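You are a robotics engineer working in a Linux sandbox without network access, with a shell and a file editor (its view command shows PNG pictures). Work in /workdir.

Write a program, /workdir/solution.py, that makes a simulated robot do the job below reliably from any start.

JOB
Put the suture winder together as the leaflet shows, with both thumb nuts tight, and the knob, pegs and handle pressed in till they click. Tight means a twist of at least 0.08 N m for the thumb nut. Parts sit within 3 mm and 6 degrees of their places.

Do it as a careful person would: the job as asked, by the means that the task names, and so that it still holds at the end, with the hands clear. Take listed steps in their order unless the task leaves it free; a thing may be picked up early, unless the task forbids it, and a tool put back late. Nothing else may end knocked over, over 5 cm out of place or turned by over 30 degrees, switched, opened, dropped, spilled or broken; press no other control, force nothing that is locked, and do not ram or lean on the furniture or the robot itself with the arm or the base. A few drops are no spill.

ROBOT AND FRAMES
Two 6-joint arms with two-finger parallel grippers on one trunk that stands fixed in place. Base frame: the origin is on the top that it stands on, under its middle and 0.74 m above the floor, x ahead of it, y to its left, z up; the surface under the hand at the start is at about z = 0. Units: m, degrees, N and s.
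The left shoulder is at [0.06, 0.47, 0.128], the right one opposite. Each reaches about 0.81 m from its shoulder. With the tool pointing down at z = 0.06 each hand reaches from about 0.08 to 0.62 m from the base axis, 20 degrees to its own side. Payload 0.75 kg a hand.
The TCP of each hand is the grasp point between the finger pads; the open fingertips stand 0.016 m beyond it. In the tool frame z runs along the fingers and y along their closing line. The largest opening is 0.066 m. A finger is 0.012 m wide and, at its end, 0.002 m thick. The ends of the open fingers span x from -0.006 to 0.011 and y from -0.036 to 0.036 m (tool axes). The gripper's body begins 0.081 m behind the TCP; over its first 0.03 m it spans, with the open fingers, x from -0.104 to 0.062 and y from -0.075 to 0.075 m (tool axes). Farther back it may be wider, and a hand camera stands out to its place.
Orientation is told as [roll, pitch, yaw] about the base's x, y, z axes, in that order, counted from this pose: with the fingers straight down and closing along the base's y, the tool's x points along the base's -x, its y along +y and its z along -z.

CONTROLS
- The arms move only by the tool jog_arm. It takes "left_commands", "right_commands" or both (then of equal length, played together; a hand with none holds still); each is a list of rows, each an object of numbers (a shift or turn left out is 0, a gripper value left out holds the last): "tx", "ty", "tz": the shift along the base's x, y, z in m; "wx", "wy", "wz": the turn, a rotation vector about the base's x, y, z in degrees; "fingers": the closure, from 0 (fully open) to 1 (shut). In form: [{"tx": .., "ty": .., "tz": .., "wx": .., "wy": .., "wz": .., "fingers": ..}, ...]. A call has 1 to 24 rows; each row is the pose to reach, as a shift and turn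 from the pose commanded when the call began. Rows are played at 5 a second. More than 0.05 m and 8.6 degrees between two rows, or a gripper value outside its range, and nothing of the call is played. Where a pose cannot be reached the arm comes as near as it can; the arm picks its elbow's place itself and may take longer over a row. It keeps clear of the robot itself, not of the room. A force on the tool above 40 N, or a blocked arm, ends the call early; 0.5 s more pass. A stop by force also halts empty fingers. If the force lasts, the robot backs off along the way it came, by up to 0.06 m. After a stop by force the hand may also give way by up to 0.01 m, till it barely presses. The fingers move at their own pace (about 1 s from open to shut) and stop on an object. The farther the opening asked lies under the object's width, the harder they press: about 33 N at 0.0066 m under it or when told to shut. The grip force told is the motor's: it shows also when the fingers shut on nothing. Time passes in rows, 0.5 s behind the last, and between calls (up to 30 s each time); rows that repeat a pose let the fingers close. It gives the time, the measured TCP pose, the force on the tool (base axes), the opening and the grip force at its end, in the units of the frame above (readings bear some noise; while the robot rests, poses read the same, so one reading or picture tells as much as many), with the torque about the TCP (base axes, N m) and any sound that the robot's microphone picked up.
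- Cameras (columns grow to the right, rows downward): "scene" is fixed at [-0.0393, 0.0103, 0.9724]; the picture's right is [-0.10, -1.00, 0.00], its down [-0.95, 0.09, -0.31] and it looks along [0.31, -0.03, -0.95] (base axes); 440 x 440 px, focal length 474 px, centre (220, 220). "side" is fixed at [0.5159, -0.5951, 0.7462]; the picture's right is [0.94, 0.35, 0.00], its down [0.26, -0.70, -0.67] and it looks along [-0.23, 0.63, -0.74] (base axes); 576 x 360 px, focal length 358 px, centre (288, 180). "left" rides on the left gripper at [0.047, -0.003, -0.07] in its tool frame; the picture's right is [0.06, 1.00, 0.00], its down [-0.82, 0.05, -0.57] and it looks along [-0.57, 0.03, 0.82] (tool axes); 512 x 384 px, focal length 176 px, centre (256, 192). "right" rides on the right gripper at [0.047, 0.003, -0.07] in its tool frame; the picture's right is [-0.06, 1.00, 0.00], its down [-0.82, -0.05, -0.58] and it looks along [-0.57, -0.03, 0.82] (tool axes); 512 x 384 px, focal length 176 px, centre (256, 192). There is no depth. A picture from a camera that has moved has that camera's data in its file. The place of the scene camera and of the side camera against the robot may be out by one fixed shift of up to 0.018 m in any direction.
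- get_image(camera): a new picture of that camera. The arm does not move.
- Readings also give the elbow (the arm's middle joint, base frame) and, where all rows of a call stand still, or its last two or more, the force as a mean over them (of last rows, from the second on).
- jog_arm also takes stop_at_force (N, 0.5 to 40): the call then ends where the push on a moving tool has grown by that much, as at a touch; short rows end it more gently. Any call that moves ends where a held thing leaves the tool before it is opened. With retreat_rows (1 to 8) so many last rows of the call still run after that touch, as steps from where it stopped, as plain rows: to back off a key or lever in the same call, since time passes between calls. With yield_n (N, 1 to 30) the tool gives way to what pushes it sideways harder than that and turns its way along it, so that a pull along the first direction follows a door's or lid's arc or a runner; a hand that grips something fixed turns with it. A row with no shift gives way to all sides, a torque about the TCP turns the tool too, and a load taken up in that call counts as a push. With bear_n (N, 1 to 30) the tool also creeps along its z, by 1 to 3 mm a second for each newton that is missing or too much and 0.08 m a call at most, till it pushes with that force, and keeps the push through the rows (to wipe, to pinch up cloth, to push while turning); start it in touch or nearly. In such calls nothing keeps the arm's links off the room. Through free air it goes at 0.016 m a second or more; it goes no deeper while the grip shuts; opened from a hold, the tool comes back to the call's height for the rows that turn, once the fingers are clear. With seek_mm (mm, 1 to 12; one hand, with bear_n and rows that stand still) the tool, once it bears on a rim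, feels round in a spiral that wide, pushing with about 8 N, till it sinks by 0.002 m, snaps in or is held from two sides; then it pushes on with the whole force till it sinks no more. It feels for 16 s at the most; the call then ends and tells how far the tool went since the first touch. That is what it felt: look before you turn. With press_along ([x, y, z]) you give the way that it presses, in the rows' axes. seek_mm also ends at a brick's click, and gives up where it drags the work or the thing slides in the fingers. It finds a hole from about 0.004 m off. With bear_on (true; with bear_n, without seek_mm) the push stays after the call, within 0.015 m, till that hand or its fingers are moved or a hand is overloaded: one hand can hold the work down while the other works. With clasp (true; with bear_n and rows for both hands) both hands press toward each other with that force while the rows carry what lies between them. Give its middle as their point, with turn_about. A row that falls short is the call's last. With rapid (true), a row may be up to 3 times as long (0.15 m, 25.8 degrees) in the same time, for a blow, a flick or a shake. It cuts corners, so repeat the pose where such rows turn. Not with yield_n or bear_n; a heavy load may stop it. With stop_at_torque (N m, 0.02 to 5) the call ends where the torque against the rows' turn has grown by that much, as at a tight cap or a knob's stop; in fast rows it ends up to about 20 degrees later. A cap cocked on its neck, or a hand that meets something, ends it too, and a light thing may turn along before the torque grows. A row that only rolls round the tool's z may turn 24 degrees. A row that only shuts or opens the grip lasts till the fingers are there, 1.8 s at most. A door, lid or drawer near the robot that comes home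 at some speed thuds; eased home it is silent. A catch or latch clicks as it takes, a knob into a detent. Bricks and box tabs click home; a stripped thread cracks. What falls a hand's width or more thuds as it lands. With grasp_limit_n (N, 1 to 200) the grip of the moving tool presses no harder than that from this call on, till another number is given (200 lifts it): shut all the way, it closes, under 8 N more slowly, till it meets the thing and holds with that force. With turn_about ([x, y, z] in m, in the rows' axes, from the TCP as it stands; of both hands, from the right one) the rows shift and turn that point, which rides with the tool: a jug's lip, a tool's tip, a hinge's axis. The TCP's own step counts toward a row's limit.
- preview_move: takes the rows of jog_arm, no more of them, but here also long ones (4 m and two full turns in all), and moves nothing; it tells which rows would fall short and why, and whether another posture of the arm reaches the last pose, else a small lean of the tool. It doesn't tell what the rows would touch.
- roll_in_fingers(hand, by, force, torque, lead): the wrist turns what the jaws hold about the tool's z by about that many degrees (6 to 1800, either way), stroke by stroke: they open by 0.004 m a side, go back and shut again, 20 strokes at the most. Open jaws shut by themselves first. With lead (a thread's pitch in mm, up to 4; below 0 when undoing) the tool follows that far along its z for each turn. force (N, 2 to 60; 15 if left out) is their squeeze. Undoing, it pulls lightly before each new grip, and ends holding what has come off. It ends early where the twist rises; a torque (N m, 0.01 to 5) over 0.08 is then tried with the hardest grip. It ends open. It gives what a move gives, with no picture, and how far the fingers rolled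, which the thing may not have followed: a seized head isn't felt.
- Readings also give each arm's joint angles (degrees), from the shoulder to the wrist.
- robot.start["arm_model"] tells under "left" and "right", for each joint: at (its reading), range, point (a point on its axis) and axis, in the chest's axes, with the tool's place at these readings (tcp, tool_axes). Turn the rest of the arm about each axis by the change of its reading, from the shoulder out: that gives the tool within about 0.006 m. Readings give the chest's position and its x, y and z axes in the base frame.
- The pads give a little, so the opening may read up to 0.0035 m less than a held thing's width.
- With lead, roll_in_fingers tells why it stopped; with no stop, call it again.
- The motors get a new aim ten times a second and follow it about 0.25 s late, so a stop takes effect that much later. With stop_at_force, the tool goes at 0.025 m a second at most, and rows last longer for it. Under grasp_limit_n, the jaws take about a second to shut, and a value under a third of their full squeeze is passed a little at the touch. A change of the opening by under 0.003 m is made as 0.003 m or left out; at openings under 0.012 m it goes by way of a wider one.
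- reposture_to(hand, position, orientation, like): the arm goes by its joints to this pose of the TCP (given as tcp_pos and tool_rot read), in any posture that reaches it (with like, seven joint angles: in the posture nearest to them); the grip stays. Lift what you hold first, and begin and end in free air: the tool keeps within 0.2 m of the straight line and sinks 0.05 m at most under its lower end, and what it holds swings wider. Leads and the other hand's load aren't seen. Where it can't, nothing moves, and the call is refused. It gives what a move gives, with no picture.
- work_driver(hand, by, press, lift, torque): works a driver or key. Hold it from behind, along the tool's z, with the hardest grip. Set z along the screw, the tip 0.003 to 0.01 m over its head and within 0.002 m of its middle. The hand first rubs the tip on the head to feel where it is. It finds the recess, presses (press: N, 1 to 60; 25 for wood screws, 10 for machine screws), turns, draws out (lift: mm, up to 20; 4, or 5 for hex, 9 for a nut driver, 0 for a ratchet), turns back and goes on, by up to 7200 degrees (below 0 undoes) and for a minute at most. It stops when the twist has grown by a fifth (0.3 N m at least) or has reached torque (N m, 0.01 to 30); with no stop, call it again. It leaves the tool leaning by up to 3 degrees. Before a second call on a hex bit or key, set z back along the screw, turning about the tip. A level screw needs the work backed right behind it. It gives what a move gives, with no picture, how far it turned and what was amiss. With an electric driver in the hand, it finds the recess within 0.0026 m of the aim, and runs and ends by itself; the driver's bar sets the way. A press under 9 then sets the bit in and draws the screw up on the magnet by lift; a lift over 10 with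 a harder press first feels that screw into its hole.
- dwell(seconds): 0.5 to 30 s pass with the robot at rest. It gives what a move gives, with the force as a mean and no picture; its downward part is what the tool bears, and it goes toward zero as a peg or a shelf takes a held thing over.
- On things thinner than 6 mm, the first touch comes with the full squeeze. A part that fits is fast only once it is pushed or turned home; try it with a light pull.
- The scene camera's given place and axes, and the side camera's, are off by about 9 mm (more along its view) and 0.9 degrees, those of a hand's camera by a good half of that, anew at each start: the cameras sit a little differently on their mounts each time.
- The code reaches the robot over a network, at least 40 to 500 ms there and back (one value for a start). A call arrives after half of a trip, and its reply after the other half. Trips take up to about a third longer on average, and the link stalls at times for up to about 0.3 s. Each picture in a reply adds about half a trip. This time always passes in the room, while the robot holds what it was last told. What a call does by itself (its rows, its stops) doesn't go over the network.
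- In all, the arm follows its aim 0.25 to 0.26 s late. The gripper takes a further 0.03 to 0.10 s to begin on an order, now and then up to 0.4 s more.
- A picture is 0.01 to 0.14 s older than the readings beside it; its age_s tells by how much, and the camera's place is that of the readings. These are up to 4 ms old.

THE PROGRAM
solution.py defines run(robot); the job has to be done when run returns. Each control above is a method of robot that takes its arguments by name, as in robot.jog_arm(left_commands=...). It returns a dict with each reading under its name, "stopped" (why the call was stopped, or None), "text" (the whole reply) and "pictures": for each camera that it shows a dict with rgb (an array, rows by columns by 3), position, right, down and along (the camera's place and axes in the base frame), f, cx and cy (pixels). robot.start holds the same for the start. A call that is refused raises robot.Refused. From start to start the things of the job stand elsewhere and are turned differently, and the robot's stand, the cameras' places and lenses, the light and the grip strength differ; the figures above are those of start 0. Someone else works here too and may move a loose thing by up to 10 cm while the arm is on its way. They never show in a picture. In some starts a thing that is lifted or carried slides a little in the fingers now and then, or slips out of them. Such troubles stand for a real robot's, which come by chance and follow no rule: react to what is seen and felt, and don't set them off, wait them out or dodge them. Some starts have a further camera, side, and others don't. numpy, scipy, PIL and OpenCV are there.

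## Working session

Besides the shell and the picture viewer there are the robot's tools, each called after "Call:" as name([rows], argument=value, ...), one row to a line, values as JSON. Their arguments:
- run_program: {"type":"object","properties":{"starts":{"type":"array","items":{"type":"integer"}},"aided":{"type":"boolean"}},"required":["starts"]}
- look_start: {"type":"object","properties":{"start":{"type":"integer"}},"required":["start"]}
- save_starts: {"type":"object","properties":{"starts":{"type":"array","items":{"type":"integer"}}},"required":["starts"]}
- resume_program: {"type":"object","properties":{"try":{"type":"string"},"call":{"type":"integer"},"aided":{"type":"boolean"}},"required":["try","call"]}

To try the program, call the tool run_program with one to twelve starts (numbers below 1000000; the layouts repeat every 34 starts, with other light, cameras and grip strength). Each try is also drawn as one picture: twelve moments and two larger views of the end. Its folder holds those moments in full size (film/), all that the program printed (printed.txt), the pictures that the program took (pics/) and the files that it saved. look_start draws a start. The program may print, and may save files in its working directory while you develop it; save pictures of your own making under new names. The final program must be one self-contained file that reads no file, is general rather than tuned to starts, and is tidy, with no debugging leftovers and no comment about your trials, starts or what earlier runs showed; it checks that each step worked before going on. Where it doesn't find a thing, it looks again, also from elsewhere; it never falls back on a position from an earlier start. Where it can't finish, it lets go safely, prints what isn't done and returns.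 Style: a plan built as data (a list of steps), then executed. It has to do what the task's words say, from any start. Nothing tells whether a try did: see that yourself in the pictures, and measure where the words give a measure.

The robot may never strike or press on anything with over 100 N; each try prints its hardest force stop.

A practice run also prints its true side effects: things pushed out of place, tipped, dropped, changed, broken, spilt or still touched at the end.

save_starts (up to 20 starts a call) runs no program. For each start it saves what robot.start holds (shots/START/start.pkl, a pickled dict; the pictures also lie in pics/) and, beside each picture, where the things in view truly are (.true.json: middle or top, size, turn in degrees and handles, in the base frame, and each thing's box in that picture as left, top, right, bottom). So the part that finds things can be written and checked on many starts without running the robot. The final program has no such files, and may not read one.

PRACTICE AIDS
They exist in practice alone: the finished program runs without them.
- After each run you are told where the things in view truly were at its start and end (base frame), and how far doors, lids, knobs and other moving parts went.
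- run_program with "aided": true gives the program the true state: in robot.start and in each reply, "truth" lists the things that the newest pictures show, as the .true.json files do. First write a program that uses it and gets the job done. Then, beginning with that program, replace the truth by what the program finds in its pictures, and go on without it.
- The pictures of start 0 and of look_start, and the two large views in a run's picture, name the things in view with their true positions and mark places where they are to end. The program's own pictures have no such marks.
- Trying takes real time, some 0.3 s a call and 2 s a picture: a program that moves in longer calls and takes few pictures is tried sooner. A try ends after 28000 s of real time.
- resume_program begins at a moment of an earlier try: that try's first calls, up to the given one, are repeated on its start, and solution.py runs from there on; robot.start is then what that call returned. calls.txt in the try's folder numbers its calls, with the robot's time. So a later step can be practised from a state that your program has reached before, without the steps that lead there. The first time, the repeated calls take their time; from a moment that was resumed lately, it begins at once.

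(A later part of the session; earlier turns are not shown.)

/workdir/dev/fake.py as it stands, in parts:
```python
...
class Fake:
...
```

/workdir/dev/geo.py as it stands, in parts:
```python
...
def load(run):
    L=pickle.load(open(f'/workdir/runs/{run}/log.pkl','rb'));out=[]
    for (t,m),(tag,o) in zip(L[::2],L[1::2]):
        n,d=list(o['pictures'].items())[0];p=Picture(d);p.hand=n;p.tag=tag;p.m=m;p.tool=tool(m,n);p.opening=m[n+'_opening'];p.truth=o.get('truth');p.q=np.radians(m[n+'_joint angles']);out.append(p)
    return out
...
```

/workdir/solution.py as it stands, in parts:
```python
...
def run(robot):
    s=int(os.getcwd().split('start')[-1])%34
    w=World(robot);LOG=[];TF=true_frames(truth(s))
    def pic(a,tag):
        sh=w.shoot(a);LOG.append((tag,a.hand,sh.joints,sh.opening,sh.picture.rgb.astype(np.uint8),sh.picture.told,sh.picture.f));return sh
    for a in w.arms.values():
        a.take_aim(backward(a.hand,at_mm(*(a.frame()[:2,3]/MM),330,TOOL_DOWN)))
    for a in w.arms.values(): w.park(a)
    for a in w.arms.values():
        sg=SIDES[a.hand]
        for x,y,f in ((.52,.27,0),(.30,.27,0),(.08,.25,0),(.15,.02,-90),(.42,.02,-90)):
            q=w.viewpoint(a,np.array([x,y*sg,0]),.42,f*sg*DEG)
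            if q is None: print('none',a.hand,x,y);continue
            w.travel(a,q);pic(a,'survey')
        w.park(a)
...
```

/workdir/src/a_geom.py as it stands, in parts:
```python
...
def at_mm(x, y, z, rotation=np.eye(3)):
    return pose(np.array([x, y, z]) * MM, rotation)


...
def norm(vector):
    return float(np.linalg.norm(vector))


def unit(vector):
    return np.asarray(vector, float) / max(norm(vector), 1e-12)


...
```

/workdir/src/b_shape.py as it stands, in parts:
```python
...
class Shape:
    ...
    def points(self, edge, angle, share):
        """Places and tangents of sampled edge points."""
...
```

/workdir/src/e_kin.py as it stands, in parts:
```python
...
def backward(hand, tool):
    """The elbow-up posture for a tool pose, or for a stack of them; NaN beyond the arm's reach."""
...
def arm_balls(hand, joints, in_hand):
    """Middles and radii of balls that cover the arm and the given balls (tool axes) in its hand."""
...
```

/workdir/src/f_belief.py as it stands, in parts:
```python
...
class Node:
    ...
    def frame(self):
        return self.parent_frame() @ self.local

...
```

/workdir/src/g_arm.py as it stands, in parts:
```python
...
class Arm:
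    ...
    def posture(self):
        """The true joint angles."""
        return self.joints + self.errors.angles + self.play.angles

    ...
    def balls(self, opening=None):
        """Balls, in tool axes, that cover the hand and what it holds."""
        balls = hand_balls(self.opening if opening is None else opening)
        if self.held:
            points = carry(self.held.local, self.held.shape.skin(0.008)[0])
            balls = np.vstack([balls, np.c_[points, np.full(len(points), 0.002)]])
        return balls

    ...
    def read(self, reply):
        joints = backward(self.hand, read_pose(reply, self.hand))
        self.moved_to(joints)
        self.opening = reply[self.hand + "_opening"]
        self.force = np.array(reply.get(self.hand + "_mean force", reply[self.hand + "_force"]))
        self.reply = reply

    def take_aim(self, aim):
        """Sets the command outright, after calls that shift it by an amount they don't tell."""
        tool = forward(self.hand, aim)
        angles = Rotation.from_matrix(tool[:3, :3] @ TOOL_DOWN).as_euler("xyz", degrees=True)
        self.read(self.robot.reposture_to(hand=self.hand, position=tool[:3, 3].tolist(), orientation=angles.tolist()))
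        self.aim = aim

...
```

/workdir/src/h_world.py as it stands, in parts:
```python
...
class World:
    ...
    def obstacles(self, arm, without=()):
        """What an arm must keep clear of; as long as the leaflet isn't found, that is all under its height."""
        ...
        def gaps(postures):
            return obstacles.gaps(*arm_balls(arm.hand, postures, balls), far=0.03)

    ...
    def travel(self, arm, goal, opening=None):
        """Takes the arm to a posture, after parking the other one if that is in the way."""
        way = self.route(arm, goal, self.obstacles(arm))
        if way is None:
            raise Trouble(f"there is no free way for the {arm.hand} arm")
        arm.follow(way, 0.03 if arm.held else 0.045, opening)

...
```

```bash
cd /workdir; cat src/e_kin.py src/f_belief.py src/g_arm.py
```

```text
# ---------------------------------------------------------------- the arms' links and joints

SIDES = {"left": 1, "right": -1}
SHOULDERS = {hand: np.array([0.06, 0.47 * side, 0.1282]) for hand, side in SIDES.items()}
UPPER_ARM, FOREARM, WRIST = np.array([0.06, 0, 0.3]), 0.3, 0.2
JOINT_AXES = (2, 1, 1, 2, 1, 2)
LOWEST = np.radians([-150, -85, 24, -150, 14, -165])
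HIGHEST = np.radians([150, 68, 160, 150, 121, 165])
TOOL_DOWN = np.diag([-1.0, 1.0, -1.0])


def chain(hand, joints):
    """Points on the six joint axes, the axes, and the tool's pose; joints may be a stack of postures."""
    joints = np.asarray(joints)
    point, rotation = np.broadcast_to(SHOULDERS[hand], joints.shape[:-1] + (3,)), np.eye(3)
    points, axes = [], []
    for k, (axis, link) in enumerate(zip(JOINT_AXES, (0 * EZ, UPPER_ARM, 0 * EZ, FOREARM * EZ, 0 * EZ, WRIST * EZ))):
        rotation = rotation @ about(axis, joints[..., k])
        points.append(point)
        axes.append(rotation[..., axis])
        point = point + rotation @ link
    return np.stack(points, -2), np.stack(axes, -2), pose(point, rotation)


def forward(hand, joints):
    return chain(hand, joints)[2]


def jacobian(hand, joints, point=None):
    """Velocity of a point that rides with the tool, and the tool's turn, for each joint's turn."""
    points, axes, tool = chain(hand, joints)
    return np.vstack([np.cross(axes, (tool[:3, 3] if point is None else point) - points).T, axes.T])


def backward(hand, tool):
    """The elbow-up posture for a tool pose, or for a stack of them; NaN beyond the arm's reach."""
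    wrist = tool[..., :3, 3] - WRIST * tool[..., :3, 2] - SHOULDERS[hand]
    upper, bend = norm(UPPER_ARM), np.arctan2(UPPER_ARM[0], UPPER_ARM[2])
    span = np.linalg.norm(wrist, axis=-1)
    waist = np.arctan2(wrist[..., 1], wrist[..., 0])
    with np.errstate(invalid="ignore"):
        shoulder = (np.arccos(wrist[..., 2] / span) - bend
                    - np.arccos((upper ** 2 + span ** 2 - FOREARM ** 2) / (2 * upper * span)))
        elbow = np.pi + bend - np.arccos((upper ** 2 + FOREARM ** 2 - span ** 2) / (2 * upper * FOREARM))
    left = (rz(waist) @ ry(shoulder + elbow)).swapaxes(-1, -2) @ tool[..., :3, :3]
    return np.stack([waist, shoulder, elbow, np.arctan2(left[..., 1, 2], left[..., 0, 2]),
                     np.arccos(left[..., 2, 2].clip(-1, 1)), np.arctan2(left[..., 2, 1], -left[..., 2, 0])], -1)


def leeway(joints):
    """How far (radians) a posture is from the nearest joint limit; negative if it can't be taken."""
    return np.nan_to_num(np.minimum(joints - LOWEST, HIGHEST - joints).min(-1), nan=-1)


def filled(radius, xs, ys, zs):
    """Balls (x, y, z, radius in m) that fill a box given in mm."""
    spans = [np.linspace(low + 0.7 * radius, high - 0.7 * radius, max(1, round((high - low) / radius)))
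             for low, high in (xs, ys, zs)]
    return np.array([(*middle, radius) for middle in itertools.product(*spans)]) * MM


def finger_balls():
    tip = Shape(finger_solids(1)[:1]).skin(3.5 * MM)[0]
    tip = tip[(tip[:, 2] > 0) | (np.arange(len(tip)) % 3 == 0)]
    return np.vstack([np.c_[tip, (FINGERTIP[2] - tip[:, 2]) / 20], filled(12, (-26, 26), (5, 25), (-81, -28))])


FINGER_BALLS = finger_balls()
BODY_BALLS = np.vstack([filled(20, (-26, 26), (-78, 78), (-118, -77)), filled(20, (-108, -30), (-28, 28), (-135, -77)),
                        filled(16, (30, 66), (-18, 18), (-95, -55)), filled(32, (-40, 40), (-36, 36), (-215, -111))])


def hand_balls(opening):
    finger = FINGER_BALLS + [0, opening / 2, 0, 0]
    return np.vstack([finger, finger * [1, -1, 1, 1], BODY_BALLS])


def arm_balls(hand, joints, in_hand):
    """Middles and radii of balls that cover the arm and the given balls (tool axes) in its hand."""
    points, _, tool = chain(hand, joints)
    shares = np.linspace(0, 1, 9)[:, None]
    shoulder, elbow, wrist = (points[..., k:k + 1, :] for k in (1, 2, 4))
    links = [shoulder + shares[3:] * (elbow - shoulder), elbow + shares[1:] * (wrist - elbow)]
    middles = np.concatenate([carry(tool, in_hand[:, :3])] + links, -2)
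    return middles, np.r_[in_hand[:, 3], np.full(6, 0.06), np.full(8, 0.045)]


class Obstacles:
    """Surface points of things and, as balls, the fixtures and the other arm."""

    FIXTURES = np.array([(0, 0, z, 0.06 if z < 0.1 else 0.045) for z in np.arange(0.02, 0.8, 0.03)])
    FEET = np.array([(x + dx, y, z, radius) for x, y, _ in SHOULDERS.values()
                     for dx, z, radius in ((0, -0.16, 0.2), (0, 0.06, 0.075), (0, 0.12, 0.075), (-0.14, 0, 0.08))])
    ROOM = 0.71, 0.66

    def __init__(self, points, other_arm=np.zeros((0, 4))):
        sparse = points[np.unique((points / 0.008).round() @ [1e6, 1e3, 1], return_index=True)[1]]
        self.fine, self.coarse = (cKDTree(p, balanced_tree=False, compact_nodes=False) for p in (points, sparse))
        self.balls = np.vstack([self.FIXTURES, other_arm])

    def gaps(self, middles, radii, far=0.02):
        """The least gap between each set of balls and anything else; gaps at the fingers count up to `far`."""
        big = radii > 0.011
        near = np.minimum(middles[..., 2], (self.ROOM - abs(middles[..., :2])).min(-1))
        for tree, own in ((self.fine, ~big), (self.coarse, big & (radii < 0.025)), (self.coarse, radii >= 0.025)):
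            found = tree.query(middles[..., own, :], distance_upper_bound=radii[own].max() + far)[0]
            near[..., own] = np.minimum(near[..., own], found)
        gaps = np.minimum((near - radii).min(-1), far)
        some = big | (np.arange(len(radii)) % 16 == 0)
        for balls, own in ((self.balls, some), (self.FEET, some & (radii < 0.04))):
            apart = cdist(middles[..., own, :].reshape(-1, 3), balls[:, :3]) - balls[:, 3]
            gaps = np.minimum(gaps, (apart.min(1).reshape(*np.shape(gaps), -1) - radii[own]).min(-1))
        return gaps


# ---------------------------------------------------------------- where everything is believed to be

class Belief:
    """A Kalman filter over the arms' joint errors, the cameras' mounts and the things' poses."""

    def __init__(self):
        self.unknowns, self.covariance = [], np.zeros((0, 0))

    def add(self, unknown, covariance):
        unknown.slot = slice(len(self.covariance), len(self.covariance) + 6)
        self.unknowns.append(unknown)
        self.covariance = np.pad(self.covariance, (0, 6))
        self.reset(unknown, covariance)

    def reset(self, unknown, covariance, kept=0.0):
        """Scales down what is known of one unknown and adds new doubt."""
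        self.covariance[unknown.slot] *= kept
        self.covariance[:, unknown.slot] *= kept
        self.covariance[unknown.slot, unknown.slot] += covariance

    def sensitivity(self, node, viewer):
        """Change of a node's pose in the viewer's axes with every unknown."""
        origin = node.frame()[:3, 3]
        return both(viewer.frame()[:3, :3].T) @ (node.motion(origin) - viewer.motion(origin))

    def doubt(self, node, viewer):
        slopes = self.sensitivity(node, viewer)
        return slopes @ self.covariance @ slopes.T

    def update(self, node, viewer, found):
        slopes = self.sensitivity(node, viewer)
        shared = self.covariance @ slopes.T
        gain = shared @ np.linalg.inv(np.eye(6) + found.information @ (slopes @ shared + spread_of(0.1, 0.05)))
        self.covariance -= gain @ found.information @ shared.T
        self.covariance = (self.covariance + self.covariance.T) / 2
        step = gain @ found.pull
        for unknown in self.unknowns:
            unknown.correct(step[unknown.slot])


class JointErrors:
    def __init__(self, belief, covariance):
        self.angles = np.zeros(6)
        belief.add(self, covariance)

    def correct(self, step):
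        self.angles += step


class Node:
    """A pose relative to a parent: another node, an arm's tool, or None for the robot's base frame."""

    def __init__(self, belief, parent, local, covariance):
        self.belief, self.parent, self.local = belief, parent, local
        belief.add(self, covariance)

    def parent_frame(self):
        return self.parent.frame() if self.parent else np.eye(4)

    def frame(self):
        return self.parent_frame() @ self.local

    def correct(self, step):
        self.local = nudged(self.local, step)

    def motion(self, point):
        """Shift of a point that rides with this node, and the node's turn, for each unknown."""
        out = self.parent.motion(point) if self.parent else np.zeros((6, len(self.belief.covariance)))
        lever = np.eye(6)
        lever[:3, 3:] = -crossing(point - self.frame()[:3, 3])
        out[:, self.slot] += lever @ both(self.parent_frame()[:3, :3])
        return out


class Thing(Node):
    def __init__(self, belief, name, kind):
        super().__init__(belief, None, np.eye(4), np.zeros((6, 6)))
        self.name, self.kind, self.known = name, kind, False

    @property
    def shape(self):
        return SHAPES[self.kind]

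    def middle(self):
        return carry(self.frame(), self.shape.middle)

    def put(self, parent, frame, covariance):
        """Takes the thing to be at frame and to go with parent; the doubt is in the parent's axes."""
        self.parent, self.known = parent, True
        self.local = inverse(self.parent_frame()) @ frame
        self.belief.reset(self, np.zeros((6, 6)))
        self.loosen(covariance)

    def loosen(self, covariance):
        """Adds doubt about the thing's middle and about its turn round that."""
        lever = np.eye(6)
        lever[:3, 3:] = crossing(self.local[:3, :3] @ self.shape.middle)
        self.belief.reset(self, lever @ covariance @ lever.T, kept=1.0)

    def points(self):
        return carry(self.frame(), self.shape.skin(0.008 if self.kind == "leaflet" else 0.003)[0])


# ---------------------------------------------------------------- moving an arm

ROW_KEYS = ("tx", "ty", "tz", "wx", "wy", "wz")
JOINT_ERRORS = np.diag(np.radians([1.0, 0.8, 0.8, 2.0, 2.0, 2.0]) ** 2)
JOINT_PLAY = np.diag(np.radians([0.05, 0.05, 0.07, 0.1, 0.1, 0.07]) ** 2)
STIFFNESS = np.array([60.0, 200.0, 200.0, 12.0, 40.0, 10.0])


class Trouble(Exception):
    """A step didn't work out; the text says how."""


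def read_pose(reply, hand):
    rotation = Rotation.from_euler("xyz", reply[hand + "_tool_rot"], degrees=True).as_matrix()
    return pose(reply[hand + "_tcp_pos"], rotation @ TOOL_DOWN)


def usual_lags(hand, joints):
    """How far each joint's aim must lead it to turn it backward and forward, against friction and weight."""
    points, _, tool = chain(hand, joints)
    reach = np.hypot(*(0.4 * points[2] + 0.35 * points[4] + 0.25 * tool[:3, 3] - SHOULDERS[hand])[:2])
    return np.radians([[-0.2, -0.9 - 5.2 * reach, -0.85, -0.2, -0.2, -0.25], [0.2, -0.3, 0.0, 0.2, 0.1, 0.25]])


class Arm:
    """One arm: what it reads, what it was told, and where its tool truly is."""

    def __init__(self, robot, hand, belief):
        self.robot, self.hand, self.belief = robot, hand, belief
        self.errors, self.play = JointErrors(belief, JOINT_ERRORS), JointErrors(belief, JOINT_PLAY)
        self.joints = self.aim = backward(hand, read_pose(robot.start, hand))
        self.opening = robot.start[hand + "_opening"]
        self.told_mount = inverse(read_pose(robot.start, hand)) @ Picture(robot.start["pictures"][hand]).told
        self.camera = Node(belief, self, self.told_mount, spread_of((5, 4, 6), 0.35))
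        self.fingers = Node(belief, self, np.eye(4), np.zeros((6, 6)))
        self.extra_lags = np.zeros((2, 6))
        self.gains = np.ones(3)
        self.held = None
        self.heard = ""

    def posture(self):
        """The true joint angles."""
        return self.joints + self.errors.angles + self.play.angles

    def frame(self):
        return forward(self.hand, self.posture())

    def motion(self, point):
        out = np.zeros((6, len(self.belief.covariance)))
        out[:, self.errors.slot] = out[:, self.play.slot] = jacobian(self.hand, self.posture(), point)
        return out

    def balls(self, opening=None):
        """Balls, in tool axes, that cover the hand and what it holds."""
        balls = hand_balls(self.opening if opening is None else opening)
        if self.held:
            points = carry(self.held.local, self.held.shape.skin(0.008)[0])
            balls = np.vstack([balls, np.c_[points, np.full(len(points), 0.002)]])
        return balls

    def moved_to(self, joints):
        kept = np.exp(-abs(joints - self.joints).sum() / (25 * DEG) - 0.05)
        self.play.angles *= kept
        self.belief.reset(self.play, (1 - kept ** 2) * JOINT_PLAY, kept)
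        self.joints = joints

    def read(self, reply):
        joints = backward(self.hand, read_pose(reply, self.hand))
        self.moved_to(joints)
        self.opening = reply[self.hand + "_opening"]
        self.force = np.array(reply.get(self.hand + "_mean force", reply[self.hand + "_force"]))
        self.reply = reply

    def take_aim(self, aim):
        """Sets the command outright, after calls that shift it by an amount they don't tell."""
        tool = forward(self.hand, aim)
        angles = Rotation.from_matrix(tool[:3, :3] @ TOOL_DOWN).as_euler("xyz", degrees=True)
        self.read(self.robot.reposture_to(hand=self.hand, position=tool[:3, 3].tolist(), orientation=angles.tolist()))
        self.aim = aim

    def rows(self, aims, opening=None):
        start = forward(self.hand, self.aim)
        rows = [dict(zip(ROW_KEYS, (difference(tool, start) / np.repeat([1, DEG], 3)).tolist()))
                for tool in forward(self.hand, aims)]
        if opening is not None:
            for row in rows:
                row["fingers"] = float(np.clip(1 - opening / FULL_OPENING, 0, 1))
        return rows

    def paced(self, aims, pace):
        """Aims along the way through the given ones, with no more than `pace` metres of travel for each row."""
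        way = np.vstack([self.aim, aims])
        fine = np.vstack([np.linspace(a, b, 12, endpoint=False) for a, b in zip(way, way[1:])] + [way[-1]])
        tools = forward(self.hand, fine)
        turns = Rotation.from_matrix(tools[1:, :3, :3] @ tools[:-1, :3, :3].swapaxes(1, 2)).magnitude()
        shifts = np.linalg.norm(np.diff(tools[:, :3, 3], axis=0), axis=1)
        run = np.r_[0, np.cumsum(np.maximum(shifts / pace, turns / (6.5 * DEG)) + 1e-9)]
        marks = np.linspace(0, run[-1], int(np.ceil(run[-1])) + 1)[1:]
        return np.stack([np.interp(marks, run, column) for column in fine.T], -1)

    def jog(self, aims, opening=None, **options):
        """Plays one row for each aim."""
        while len(aims):
            count = len(aims) if len(aims) <= 16 else 13
            self.read(self.robot.jog_arm(**{self.hand + "_commands": self.rows(aims[:count], opening)}, **options))
            self.aim, aims = aims[count - 1], aims[count:]
            self.heard += self.reply["text"]
            if self.reply["stopped"]:
                self.aim = self.joints
                return False
        return True

    def aims_for(self, postures):
        """Aims that lead the joints through true postures, allowing for their lag."""
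        joints = np.asarray(postures) - self.errors.angles - self.play.angles
        lag, aims = self.aim - self.joints, []
        for before, after in zip(np.vstack([self.joints, joints]), joints):
            low, high = usual_lags(self.hand, after) + self.extra_lags
            share = (abs(after - before) / (0.08 * DEG)).clip(0, 1) ** 2
            lag = lag + share * (np.where(after > before, high, low) - lag)
            aims.append(after + lag)
        return np.array(aims)

    def follow(self, postures, pace=0.04, opening=None, learn=True):
        """Moves through true postures in free air."""
        start = self.posture()
        way = np.vstack([start, postures])
        way = np.vstack([np.linspace(a, b, 2 + int(abs(b - a).max() / (3 * DEG)))[1:] for a, b in zip(way, way[1:])])
        aims = self.paced(self.aims_for(way), pace)
        if not self.jog(np.vstack([aims, aims[-1]]), opening):
            raise Trouble(f"the {self.hand} arm was stopped: {self.reply['stopped']}")
        last_step = way[-1] - (way[-2] if len(way) > 1 else start)
        if learn:
            miss = (way[-1] - self.posture()).clip(-0.6 * DEG, 0.6 * DEG) * (abs(last_step) > 0.08 * DEG)
            self.extra_lags[(last_step > 0).astype(int), range(6)] += miss * [0.2, 0.6, 0.25, 0.1, 0.15, 0.1]
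            self.extra_lags = self.extra_lags.clip(-1.5 * DEG, 1.5 * DEG)

    def line(self, goal, step=0.01):
        """True postures along the straight way from the tool's pose to goal."""
        start = self.frame()
        way = difference(goal, start)
        shares = np.linspace(0, 1, 2 + int(max(norm(way[:3]) / step, norm(way[3:]) / (3 * DEG))))[1:]
        postures = backward(self.hand, np.array([nudged(start, share * way) for share in shares]))
        if leeway(postures).min() < -8 * DEG or abs(np.diff(postures, axis=0, prepend=[self.posture()])).max() > 1:
            raise Trouble(f"the {self.hand} arm can't go straight there")
        return postures

    def slide(self, goal, pace=0.02, **options):
        self.follow(self.line(goal), pace, **options)

    def set_fingers(self, opening, **options):
        self.jog(np.tile(self.aim, (2, 1)), opening, **options)
```

```bash
cd /workdir; cat src/h_world.py dev/fake.py
```

```text
# ---------------------------------------------------------------- looking

THINGS = {"base": "base", "leaflet": "leaflet", "rest": "rest", "block": "block", "reel": "reel", "axle": "axle",
          "knob": "knob", "roller": "roller", "winding wheel": "winding wheel", "crank wheel": "crank wheel",
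          "first nut": "nut", "second nut": "nut", "handle": "handle", "first peg": "peg", "second peg": "peg"}
LANDMARKS = ("base", "rest", "block")
ON_TABLE = spread_of((3, 3, 0.15), (0.05, 0.05, 3))


@dataclass
class Shot:
    """A hand camera's picture with the arm's state when it was taken."""
    arm: Arm
    picture: Picture
    joints: np.ndarray
    opening: float

    def eye(self):
        return forward(self.arm.hand, self.joints + self.arm.errors.angles + self.arm.play.angles) @ self.arm.camera.local


class World:
    def __init__(self, robot):
        self.robot, self.belief = robot, Belief()
        self.arms = {hand: Arm(robot, hand, self.belief) for hand in SIDES}
        self.things = {name: Thing(self.belief, name, kind) for name, kind in THINGS.items()}

    def other(self, arm):
        return self.arms["left" if arm.hand == "right" else "right"]

    def known(self):
        return [thing for thing in self.things.values() if thing.known]

    def bodies(self, shot, without=()):
        """Everything that is expected in a picture, in the camera's frame."""
        view, other = inverse(shot.eye()), self.other(shot.arm)
        return ([(SHAPES["table"], view), (fingers_at(shot.opening), inverse(shot.arm.camera.local)),
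                 (fingers_at(other.opening), view @ other.frame())]
                + [(thing.shape, view @ thing.frame()) for thing in self.known() if thing not in without])

    def shoot(self, arm):
        picture = Picture(self.robot.get_image(camera=arm.hand)["pictures"][arm.hand])
        arm.moved_to(backward(arm.hand, picture.told @ inverse(arm.told_mount)))
        shot = Shot(arm, picture, arm.joints, arm.opening)
        pixels = np.mgrid[8:picture.size[0]:12, 8:picture.size[1]:12].reshape(2, -1).T
        depth, paint = cast(self.bodies(shot), picture.rays(pixels))
        colours = picture.smooth[pixels[:, 1], pixels[:, 0]][(paint == PAINT["table"]) & (depth < 0.6)]
        colours = colours[(abs(hue(colours) - PAINT_MEAN[PAINT["table"]]) < [0.8, 0.17, 0.17]).all(1)]
        if len(colours) > 60:
            arm.gains = TABLE_COLOUR / np.median(colours[colours[:, 1] >= np.median(colours[:, 1])], axis=0)
        picture.balance(arm.gains)
        return shot

    def measure(self, shot, thing, least_share=0.5):
        """Fits a thing's outline to the picture and, if it lies well on the edges, believes it."""
        camera = shot.arm.camera
        found = fit(shot.picture, thing.shape, inverse(shot.eye()) @ thing.frame(), self.belief.doubt(thing, camera),
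                    self.bodies(shot, [thing]))
        if found is None or found.share < least_share:
            return None
        self.belief.update(thing, camera, found)
        return found

    def measure_fingers(self, shot):
        arm = shot.arm
        found = fit(shot.picture, fingers_at(shot.opening), inverse(arm.camera.local),
                    self.belief.doubt(arm.fingers, arm.camera), [])
        if found is None or found.share < 0.8:
            return False
        self.belief.update(arm.fingers, arm.camera, found)
        return True

    # ------------------------------------------------------------ getting about

    def obstacles(self, arm, without=()):
        """What an arm must keep clear of; as long as the leaflet isn't found, that is all under its height."""
        points = [thing.points() for thing in self.known() if thing not in without and thing is not arm.held]
        if not self.things["leaflet"].known:
            points.append(np.mgrid[-0.5:0.8:0.02, -0.7:0.7:0.02, 0.275:0.28].reshape(3, -1).T)
        other = self.other(arm)
        middles, radii = arm_balls(other.hand, other.posture(), other.balls())
        small = radii < 0.011
        return Obstacles(np.vstack(points + [middles[small]]), np.c_[middles, radii + 0.012][~small])

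    def route(self, arm, goal, obstacles):
        """Postures that take the arm to goal with room to spare, if need be by lifting it on the way."""
        start, balls = arm.posture(), arm.balls()

        def gaps(postures):
            return obstacles.gaps(*arm_balls(arm.hand, postures, balls), far=0.03)

        def raised(posture, angle):
            return (posture + np.array([0, -1, 0.15, 0, 0.3, 0]) * angle * DEG).clip(LOWEST, HIGHEST)

        ends = gaps(np.array([start, goal]))
        for up, down in sorted(itertools.product((0, 8, 18, 32, 50), repeat=2), key=sum):
            corners = [start] + [raised(start, up)] * (up > 0) + [raised(goal, down)] * (down > 0) + [goal]
            way = np.vstack([np.linspace(a, b, 2 + int(abs((b - a) * [1, 1, 1, 0.5, 0.5, 0.3]).max() / (2 * DEG)))
                             for a, b in zip(corners, corners[1:])])
            tips = forward(arm.hand, way)[:, :3, 3]
            needed = np.minimum(0.025, (ends - 0.002 + 0.25 * cdist(tips, tips[[0, -1]])).min(1))
            if (gaps(way[::4]) >= needed[::4]).all() and (gaps(way) >= needed).all():
                return corners[1:]
        return None

    def travel(self, arm, goal, opening=None):
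        """Takes the arm to a posture, after parking the other one if that is in the way."""
        way = self.route(arm, goal, self.obstacles(arm))
        if way is None:
            raise Trouble(f"there is no free way for the {arm.hand} arm")
        arm.follow(way, 0.03 if arm.held else 0.045, opening)

    def park(self, arm):
        goal = backward(arm.hand, at_mm(290, 440 * SIDES[arm.hand], 320, TOOL_DOWN))
        if abs(goal - arm.posture()).max() > 5 * DEG:
            self.travel(arm, goal)

    def viewpoint(self, arm, point, distance, facing=None, lean=0.0):
        """A free posture from which the hand's camera sees a point, looking along `facing` if it can."""
        turns = rz(np.radians(np.arange(0, 360, 20)))
        leans = np.radians([0, 15, 30, 45])
        rotations = (turns[:, None, None] @ ry(leans)[:, None] @ turns.swapaxes(1, 2)[:, None, None]
                     @ turns @ TOOL_DOWN)
        rotations, tilts = rotations.reshape(-1, 3, 3), np.tile(np.repeat(leans, len(turns)), len(turns))
        sight = arm.camera.local[:3, 3] + distance * unit([-0.2, 0, 1])
        postures = backward(arm.hand, pose(point - rotations @ sight, rotations))
        if facing is None:
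            costs = 0.2 * abs(postures - arm.posture()).sum(1)
        else:
            costs = np.linalg.norm(rotations[:, :2, 0] + [np.cos(facing), np.sin(facing)], axis=1)
        costs = costs + 2 * abs(tilts - lean)
        usable = np.flatnonzero(leeway(postures) > 4 * DEG)
        obstacles, order = self.obstacles(arm), usable[np.argsort(costs[usable])]
        for batch in np.array_split(order, len(order) // 12 + 1)[:20]:
            free = obstacles.gaps(*arm_balls(arm.hand, postures[batch], arm.balls()), far=0.03) > 0.02 if len(batch) else []
            if np.any(free):
                return postures[batch[free][0]]
        return None
# kinematic stand-in robot for catching plain bugs offline
class Fake:
    class Refused(Exception): pass
    def __init__(s,k):
        s.start=pickle.load(open(f'/workdir/shots/{k}/start.pkl','rb'));s.T={n:rd(s.start,n) for n in SIDES};s.op={n:.066 for n in SIDES};s.C={n:inverse(s.T[n])@Picture(s.start['pictures'][n]).told for n in SIDES};s.calls=0
    def rep(s):
        o={'stopped':None,'text':''};s.calls+=1
        for n,T in s.T.items(): o.update({n+'_tcp_pos':T[:3,3],n+'_tool_rot':Rotation.from_matrix(T[:3,:3]@TOOL_DOWN).as_euler('xyz',degrees=True),n+'_opening':s.op[n],n+'_force':[0,0,0]})
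        return o
    def reposture_to(s,hand,position,orientation): s.T[hand]=pose(position,Rotation.from_euler('xyz',orientation,degrees=True).as_matrix()@TOOL_DOWN);return s.rep()
    def jog_arm(s,**k):
        for n in SIDES:
            if n+'_commands' in k:
                R=k[n+'_commands'];D=np.array([[0]*6]+[[r.get(x,0) for x in ROW_KEYS] for r in R]);d=np.diff(D,axis=0)
                assert len(R)<=24 and np.linalg.norm(d[:,:3],axis=1).max()<=.05 and np.linalg.norm(d[:,3:],axis=1).max()<=8.6,d
                s.T[n]=nudged(s.T[n],D[-1]*np.repeat([1,DEG],3));s.op[n]=.066*(1-R[-1].get('fingers',1-s.op[n]/.066))
        return s.rep()
    def get_image(s,camera):
        E=s.T[camera]@s.C[camera];return {'pictures':{camera:{**s.start['pictures'][camera],'position':E[:3,3],'right':E[:3,0],'down':E[:3,1],'along':E[:3,2]}}}
```

View /workdir/start0/pics/000_scene.png

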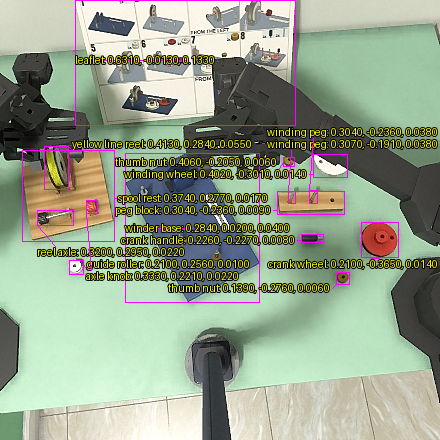

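```bash
cd /workdir; cat tools/*.py; ls shots/0 shots/0/pics; python3 -c "
import pickle,json
s=pickle.load(open('shots/0/start.pkl','rb'))
print([k for k in s]); print(json.dumps(s['arm_model']['left'])[:1800])
exec(open('dev/lib.py').read())
for k in range(34):
    s=pickle.load(open(f'shots/{k}/start.pkl','rb'))
    print(k,s['left_tcp_pos'],s['right_tcp_pos'],list(s['pictures']),np.round(s['pictures']['scene']['position'],2))
"
```

```text
import pickle,numpy as np,cv2,sys
from PIL import Image
def load(s): return pickle.load(open(f'/workdir/shots/{s}/start.pkl','rb'))
if __name__=='__main__':
    for k in range(3):
        ims=[]
        for s in range(12*k,12*k+12):
            if s>33: ims.append(np.zeros((440,440,3),np.uint8)); continue
            im=load(s)['pictures']['scene']['rgb'].copy()
            im=cv2.resize(im,(440,440))
            cv2.putText(im,str(s),(5,430),0,1,(255,0,0),2)
            ims.append(im)
        Image.fromarray(np.vstack([np.hstack(ims[i*4:i*4+4]) for i in range(3)])).save(f'tmp/m{k}.png')
import numpy as np,cv2
COL=[(0,0,0),(255,0,0),(0,140,0),(0,0,255),(200,120,0),(160,0,160),(0,160,160)]
def plot(series,w=320,h=220,title='',lines=False):
    im=np.full((h,w,3),255,np.uint8)
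    X=np.concatenate([np.asarray(s[0],float) for s in series]);Y=np.concatenate([np.asarray(s[1],float) for s in series])
    x0,x1,y0,y1=X.min(),X.max()+1e-9,Y.min(),Y.max()+1e-9
    P=lambda x,y:(int(10+(x-x0)/(x1-x0)*(w-20)),int(h-16-(y-y0)/(y1-y0)*(h-34)))
    cv2.line(im,P(x0,0),P(x1,0),(200,200,200));cv2.line(im,P(0,y0),P(0,y1),(200,200,200))
    for k,s in enumerate(series):
        pts=[P(x,y) for x,y in zip(s[0],s[1])]
        for p in pts: cv2.circle(im,p,2,COL[k%7],-1)
        if lines: cv2.polylines(im,[np.array(pts)],False,COL[k%7])
    cv2.putText(im,'%s y %.2f..%.2f'%(title,y0,y1),(4,12),0,.42,(0,0,0));cv2.putText(im,'x %.2f..%.2f'%(x0,x1),(4,h-3),0,.42,(0,0,0))
    return im
import pickle,numpy as np,cv2,sys
from PIL import Image
def sheet(ims,out,cols=4,labels=None):
    ims=[i.copy() for i in ims]
    if labels is not None:
        for i,l in zip(ims,labels): cv2.putText(i,str(l),(3,16),0,0.55,(255,0,255),2)
    while len(ims)%cols: ims.append(np.zeros_like(ims[0]))
    Image.fromarray(np.vstack([np.hstack(ims[i:i+cols]) for i in range(0,len(ims),cols)])).save(out)
import json,glob
def truth(s):
    out={}
    for f in sorted(glob.glob(f'/workdir/shots/{s}/pics/*.true.json')):
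        for t in json.load(open(f))['things']:
            out[(t['name'],tuple(t['centre']))]=t
    return list(out.values())
shots/0:
pics
start.pkl

shots/0/pics:
000_left.json
000_left.png
000_left.true.json
000_right.json
000_right.png
000_right.true.json
000_scene.json
000_scene.png
000_scene.true.json
000_side.json
000_side.png
000_side.true.json
['stopped', 'text', 'time', 'left_tcp_pos', 'left_tool_rot', 'left_force', 'left_ft_torque', 'left_opening', 'left_finger_force', 'left_joint angles', 'left_elbow', 'right_tcp_pos', 'right_tool_rot', 'right_force', 'right_ft_torque', 'right_opening', 'right_finger_force', 'right_joint angles', 'right_elbow', 'chest position', 'chest axes', 'pictures', 'arm_model']
{"at": [39.38, 2.44, 0.0, 86.38, 0.03, 91.78, 39.3], "range": [[-175.0, 175.0], [-104.0, 70.0], [0.0, 0.0], [2.0, 178.0], [-175.0, 175.0], [-105.0, 126.0], [-175.0, 175.0]], "point": [[0.06, 0.47, -0.048], [0.06, 0.47, 0.0], [0.06, 0.47, 0.0], [0.1158, 0.4242, 0.2972], [0.2704, 0.2973, 0.3014], [0.3477, 0.2339, 0.3034], [0.3468, 0.2345, 0.1987]], "axis": [[0.0, 0.0, -1.0], [0.6345, 0.7729, 0.0], [0.0, 0.0, 0.0], [0.6345, 0.7729, 0.0], [-0.7728, 0.6343, -0.0207], [0.6345, 0.7729, -0.0006], [0.0084, -0.0062, 0.9999]], "slides": [false, false, false, false, false, false, false], "tcp": [0.3461, 0.2351, 0.1037], "tool_axes": [[-1.0, 0.0006, 0.0076], [0.0006, 1.0, 0.0062], [-0.0076, 0.0062, -1.0]]}
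0 [0.3459, 0.2352, 0.2317] [0.2822, -0.0674, 0.2734] ['scene', 'right', 'left', 'side'] [-0.04  0.01  0.97]
1 [0.294, 0.198, 0.2998] [0.2819, -0.069, 0.2771] ['scene', 'right', 'left', 'side'] [ 0.03 -0.26  1.02]
2 [0.3376, 0.2475, 0.2322] [0.3471, -0.0712, 0.2304] ['scene', 'right', 'left', 'side'] [0.48 0.02 1.11]
3 [0.2768, 0.0883, 0.273] [0.3269, -0.1358, 0.2292] ['scene', 'right', 'left', 'side'] [-0.15 -0.18  1.42]
4 [0.3293, 0.1317, 0.2302] [0.3285, -0.1324, 0.2306] ['scene', 'right', 'left', 'side'] [0.42 0.03 1.45]
5 [0.3245, 0.1429, 0.2305] [0.3208, -0.1503, 0.2308] ['scene', 'right', 'left', 'side'] [ 0.09 -0.12  1.06]
6 [0.3178, 0.1578, 0.231] [0.3442, -0.0827, 0.23] ['scene', 'right', 'left', 'side'] [ 0.12 -0.12  1.48]
7 [0.311, 0.1697, 0.2318] [0.3364, -0.1105, 0.2308] ['scene', 'right', 'left', 'side'] [-0.18 -0.1   1.35]
8 [0.342, 0.0941, 0.2291] [0.3254, -0.1403, 0.2302] ['scene', 'right', 'left', 'side'] [ 0.03 -0.13  1.08]
9 [0.306, 0.1789, 0.2891] [0.2772, -0.0856, 0.2646] ['scene', 'right', 'left', 'side'] [ 0.4  -0.01  1.45]
10 [0.3454, 0.0786, 0.2296] [0.3648, -0.2805, 0.2645] ['scene', 'right', 'left', 'side'] [ 0.4  -0.25  1.07]
11 [0.2813, 0.0736, 0.2725] [0.321, -0.1506, 0.231] ['scene', 'right', 'left', 'side'] [-0.17  0.14  1.27]
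12 [0.3423, 0.2413, 0.232] [0.348, -0.0663, 0.2291] ['scene', 'right', 'left', 'side'] [ 0.08 -0.03  1.12]
13 [0.3242, 0.1428, 0.2298] [0.3116, -0.1682, 0.2302] ['scene', 'right', 'left', 'side'] [ 0.01 -0.16  1.1 ]
14 [0.2981, 0.1919, 0.2689] [0.3461, -0.0762, 0.2305] ['scene', 'right', 'left', 'side'] [0.47 0.06 1.38]
15 [0.3228, 0.1465, 0.231] [0.3271, -0.1349, 0.2526] ['scene', 'right', 'left', 'side'] [0.46 0.05 1.46]
16 [0.3308, 0.2564, 0.2829] [0.3408, -0.0951, 0.2291] ['scene', 'right', 'left', 'side'] [-0.14  0.11  1.4 ]
17 [0.3491, 0.0628, 0.2296] [0.3537, -0.2233, 0.2315] ['scene', 'right', 'left', 'side'] [ 0.   -0.02  1.  ]
18 [0.3394, 0.1005, 0.2297] [0.3026, -0.1852, 0.3002] ['scene', 'right', 'left', 'side'] [ 0.56 -0.1   1.07]
19 [0.2905, 0.2033, 0.2858] [0.3479, -0.0677, 0.2294] ['scene', 'right', 'left', 'side'] [-0.21 -0.07  1.36]
20 [0.3237, 0.1443, 0.2305] [0.325, -0.1407, 0.2766] ['scene', 'right', 'left', 'side'] [-0.04 -0.17  1.07]
21 [0.3093, 0.1732, 0.2737] [0.3297, -0.1301, 0.2555] ['scene', 'right', 'left', 'side'] [ 0.15 -0.15  1.06]
22 [0.3212, 0.1493, 0.23] [0.3443, -0.082, 0.2291] ['scene', 'right', 'left', 'side'] [ 0.07 -0.93  0.52]
23 [0.3299, 0.1297, 0.2305] [0.33, -0.1285, 0.231] ['scene', 'right', 'left', 'side'] [-0.08 -0.22  1.38]
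24 [0.3008, 0.1879, 0.2715] [0.3418, -0.093, 0.2288] ['scene', 'right', 'left', 'side'] [0.14 0.22 1.42]
25 [0.3318, 0.2556, 0.2705] [0.2899, -0.0117, 0.2293] ['scene', 'right', 'left', 'side'] [0.41 0.21 1.42]
26 [0.3379, 0.1082, 0.2704] [0.3192, -0.1541, 0.231] ['scene', 'right', 'left', 'side'] [ 0.46 -0.01  1.13]
27 [0.3875, 0.3122, 0.2305] [0.3521, -0.0423, 0.2278] ['scene', 'right', 'left', 'side'] [ 0.17 -0.08  1.16]
28 [0.3265, 0.1386, 0.2312] [0.3411, -0.0953, 0.2304] ['scene', 'right', 'left', 'side'] [0.03 0.02 1.03]
29 [0.3101, 0.1714, 0.2313] [0.3329, -0.1196, 0.2302] ['scene', 'right', 'left', 'side'] [ 0.36 -0.04  1.16]
30 [0.3271, 0.137, 0.2502] [0.3399, -0.0988, 0.229] ['scene', 'right', 'left', 'side'] [0.27 0.17 1.38]
31 [0.2778, 0.2204, 0.3261] [0.3527, -0.037, 0.2297] ['scene', 'right', 'left', 'side'] [ 0.55 -0.12  1.43]
32 [0.3413, 0.2415, 0.231] [0.3473, -0.0716, 0.2286] ['scene', 'right', 'left', 'side'] [-0.12 -0.07  1.4 ]
33 [0.3305, 0.1284, 0.2313] [0.3267, -0.1373, 0.2305] ['scene', 'right', 'left', 'side'] [-0.05 -0.14  1.09]
```

```bash
cd /workdir; python3 - <<'E'
s=open('solution.py').read()
s=s.replace("""a.take_aim(backward(a.hand,at_mm(*(a.frame()[:2,3]/MM),330,TOOL_DOWN)))""","""a.take_aim(np.r_[a.joints[0],PARKED[a.hand][1:5],a.joints[5]])""")
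open('solution.py','w').write(s)
s=open('src/h_world.py').read()
s=s.replace("""        goal = backward(arm.hand, at_mm(290, 440 * SIDES[arm.hand], 320, TOOL_DOWN))
        if abs(goal - arm.posture()).max() > 5 * DEG:
            self.travel(arm, goal)""","""        if abs(PARKED[arm.hand] - arm.posture()).max() > 5 * DEG:
            self.travel(arm, PARKED[arm.hand])""")
s=s.replace("""LANDMARKS =""","""PARKED = {hand: backward(hand, at_mm(290, 440 * side, 330, TOOL_DOWN)) for hand, side in SIDES.items()}
LANDMARKS =""")
open('src/h_world.py','w').write(s)
E
mkdir -p tmp/x_start24; cd tmp/x_start24; python3 - <<'E'
exec(open('/workdir/solution.py').read());exec(open('/workdir/dev/fake.py').read())
print(PARKED['left']/DEG)
t=time.time();f=Fake(24);run(f);print(f.calls,time.time()-t)
E
```

```text
[ -7.43 -20.88  91.38   0.   109.49  -7.43]Traceback (most recent call last):
  File "<stdin>", line 3, in <module>
  File "<string>", line 9, in run
  File "/workdir/src/h_world.py", line 118, in park
    self.travel(arm, PARKED[arm.hand])
    ~~~~~~~~~~~^^^^^^^^^^^^^^^^^^^^^^^
  File "/workdir/src/h_world.py", line 113, in travel
    raise Trouble(f"there is no free way for the {arm.hand} arm")
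Trouble: there is no free way for the left arm
```

```bash
cd /workdir/tmp/x_start24; python3 - <<'E'
exec(open('/workdir/solution.py').read());exec(open('/workdir/dev/fake.py').read())
f=Fake(24);w=World(f)
for a in w.arms.values():
    a.take_aim(np.r_[a.joints[0],PARKED[a.hand][1:5],a.joints[5]])
a=w.arms['left'];ob=w.obstacles(a)
way=np.linspace(a.posture(),PARKED['left'],8)
print(ob.gaps(*arm_balls('left',way,a.balls()),far=.03))
m,r=arm_balls('left',way[0],a.balls())
print(m[-14:],r[-14:])
E
```

```text
[-0.05 -0.05 -0.05 -0.05 -0.05 -0.05 -0.05 -0.05]
[[0.05 0.48 0.24]
 [0.04 0.49 0.28]
 [0.04 0.49 0.32]
 [0.04 0.5  0.35]
 [0.03 0.5  0.39]
 [0.03 0.51 0.43]
 [0.05 0.48 0.44]
 [0.07 0.45 0.45]
 [0.1  0.43 0.47]
 [0.12 0.4  0.48]
 [0.14 0.37 0.49]
 [0.16 0.35 0.5 ]
 [0.19 0.32 0.52]
 [0.21 0.29 0.53]] [0.06 0.06 0.06 0.06 0.06 0.06 0.04 0.04 0.04 0.04 0.04 0.04 0.04 0.04]
```

```bash
cd /workdir; python3 - <<'E'
s=open('src/h_world.py').read()
s=s.replace("""            points.append(np.mgrid[-0.5:0.8:0.02, -0.7:0.7:0.02, 0.275:0.28].reshape(3, -1).T)""","""            roof = np.mgrid[-0.5:0.8:0.02, -0.7:0.7:0.02, 0.275:0.28].reshape(3, -1).T
            points.append(roof[norm_of(roof - SHOULDERS[arm.hand]) > 0.33])""")
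open('src/h_world.py','w').write(s)
s=open('src/a_geom.py').read()
s=s.replace("""def unit(vector):""","""def norm_of(vectors):
    return np.linalg.norm(vectors, axis=-1)


def unit(vector):""")
open('src/a_geom.py','w').write(s)
E
cd tmp/x_start24; python3 - <<'E'
exec(open('/workdir/solution.py').read());exec(open('/workdir/dev/fake.py').read())
t=time.time();f=Fake(24);run(f);print(f.calls,time.time()-t)
E
```

```text
left [(1, None), (1, None), (1, None), (1, None), ('reel', None), ('axle', None), ('knob', None), ('roller', None), ('second ', None)] [0. 0. 0. 0. 0. 0.]
right [(1, None), (1, None), (1, None), (1, None), ('block', None), ('winding', None), ('crank w', None), ('first n', None), ('handle', None), ('first p', None)] [0. 0. 0. 0. 0. 0.]
46 3.3398826122283936
```

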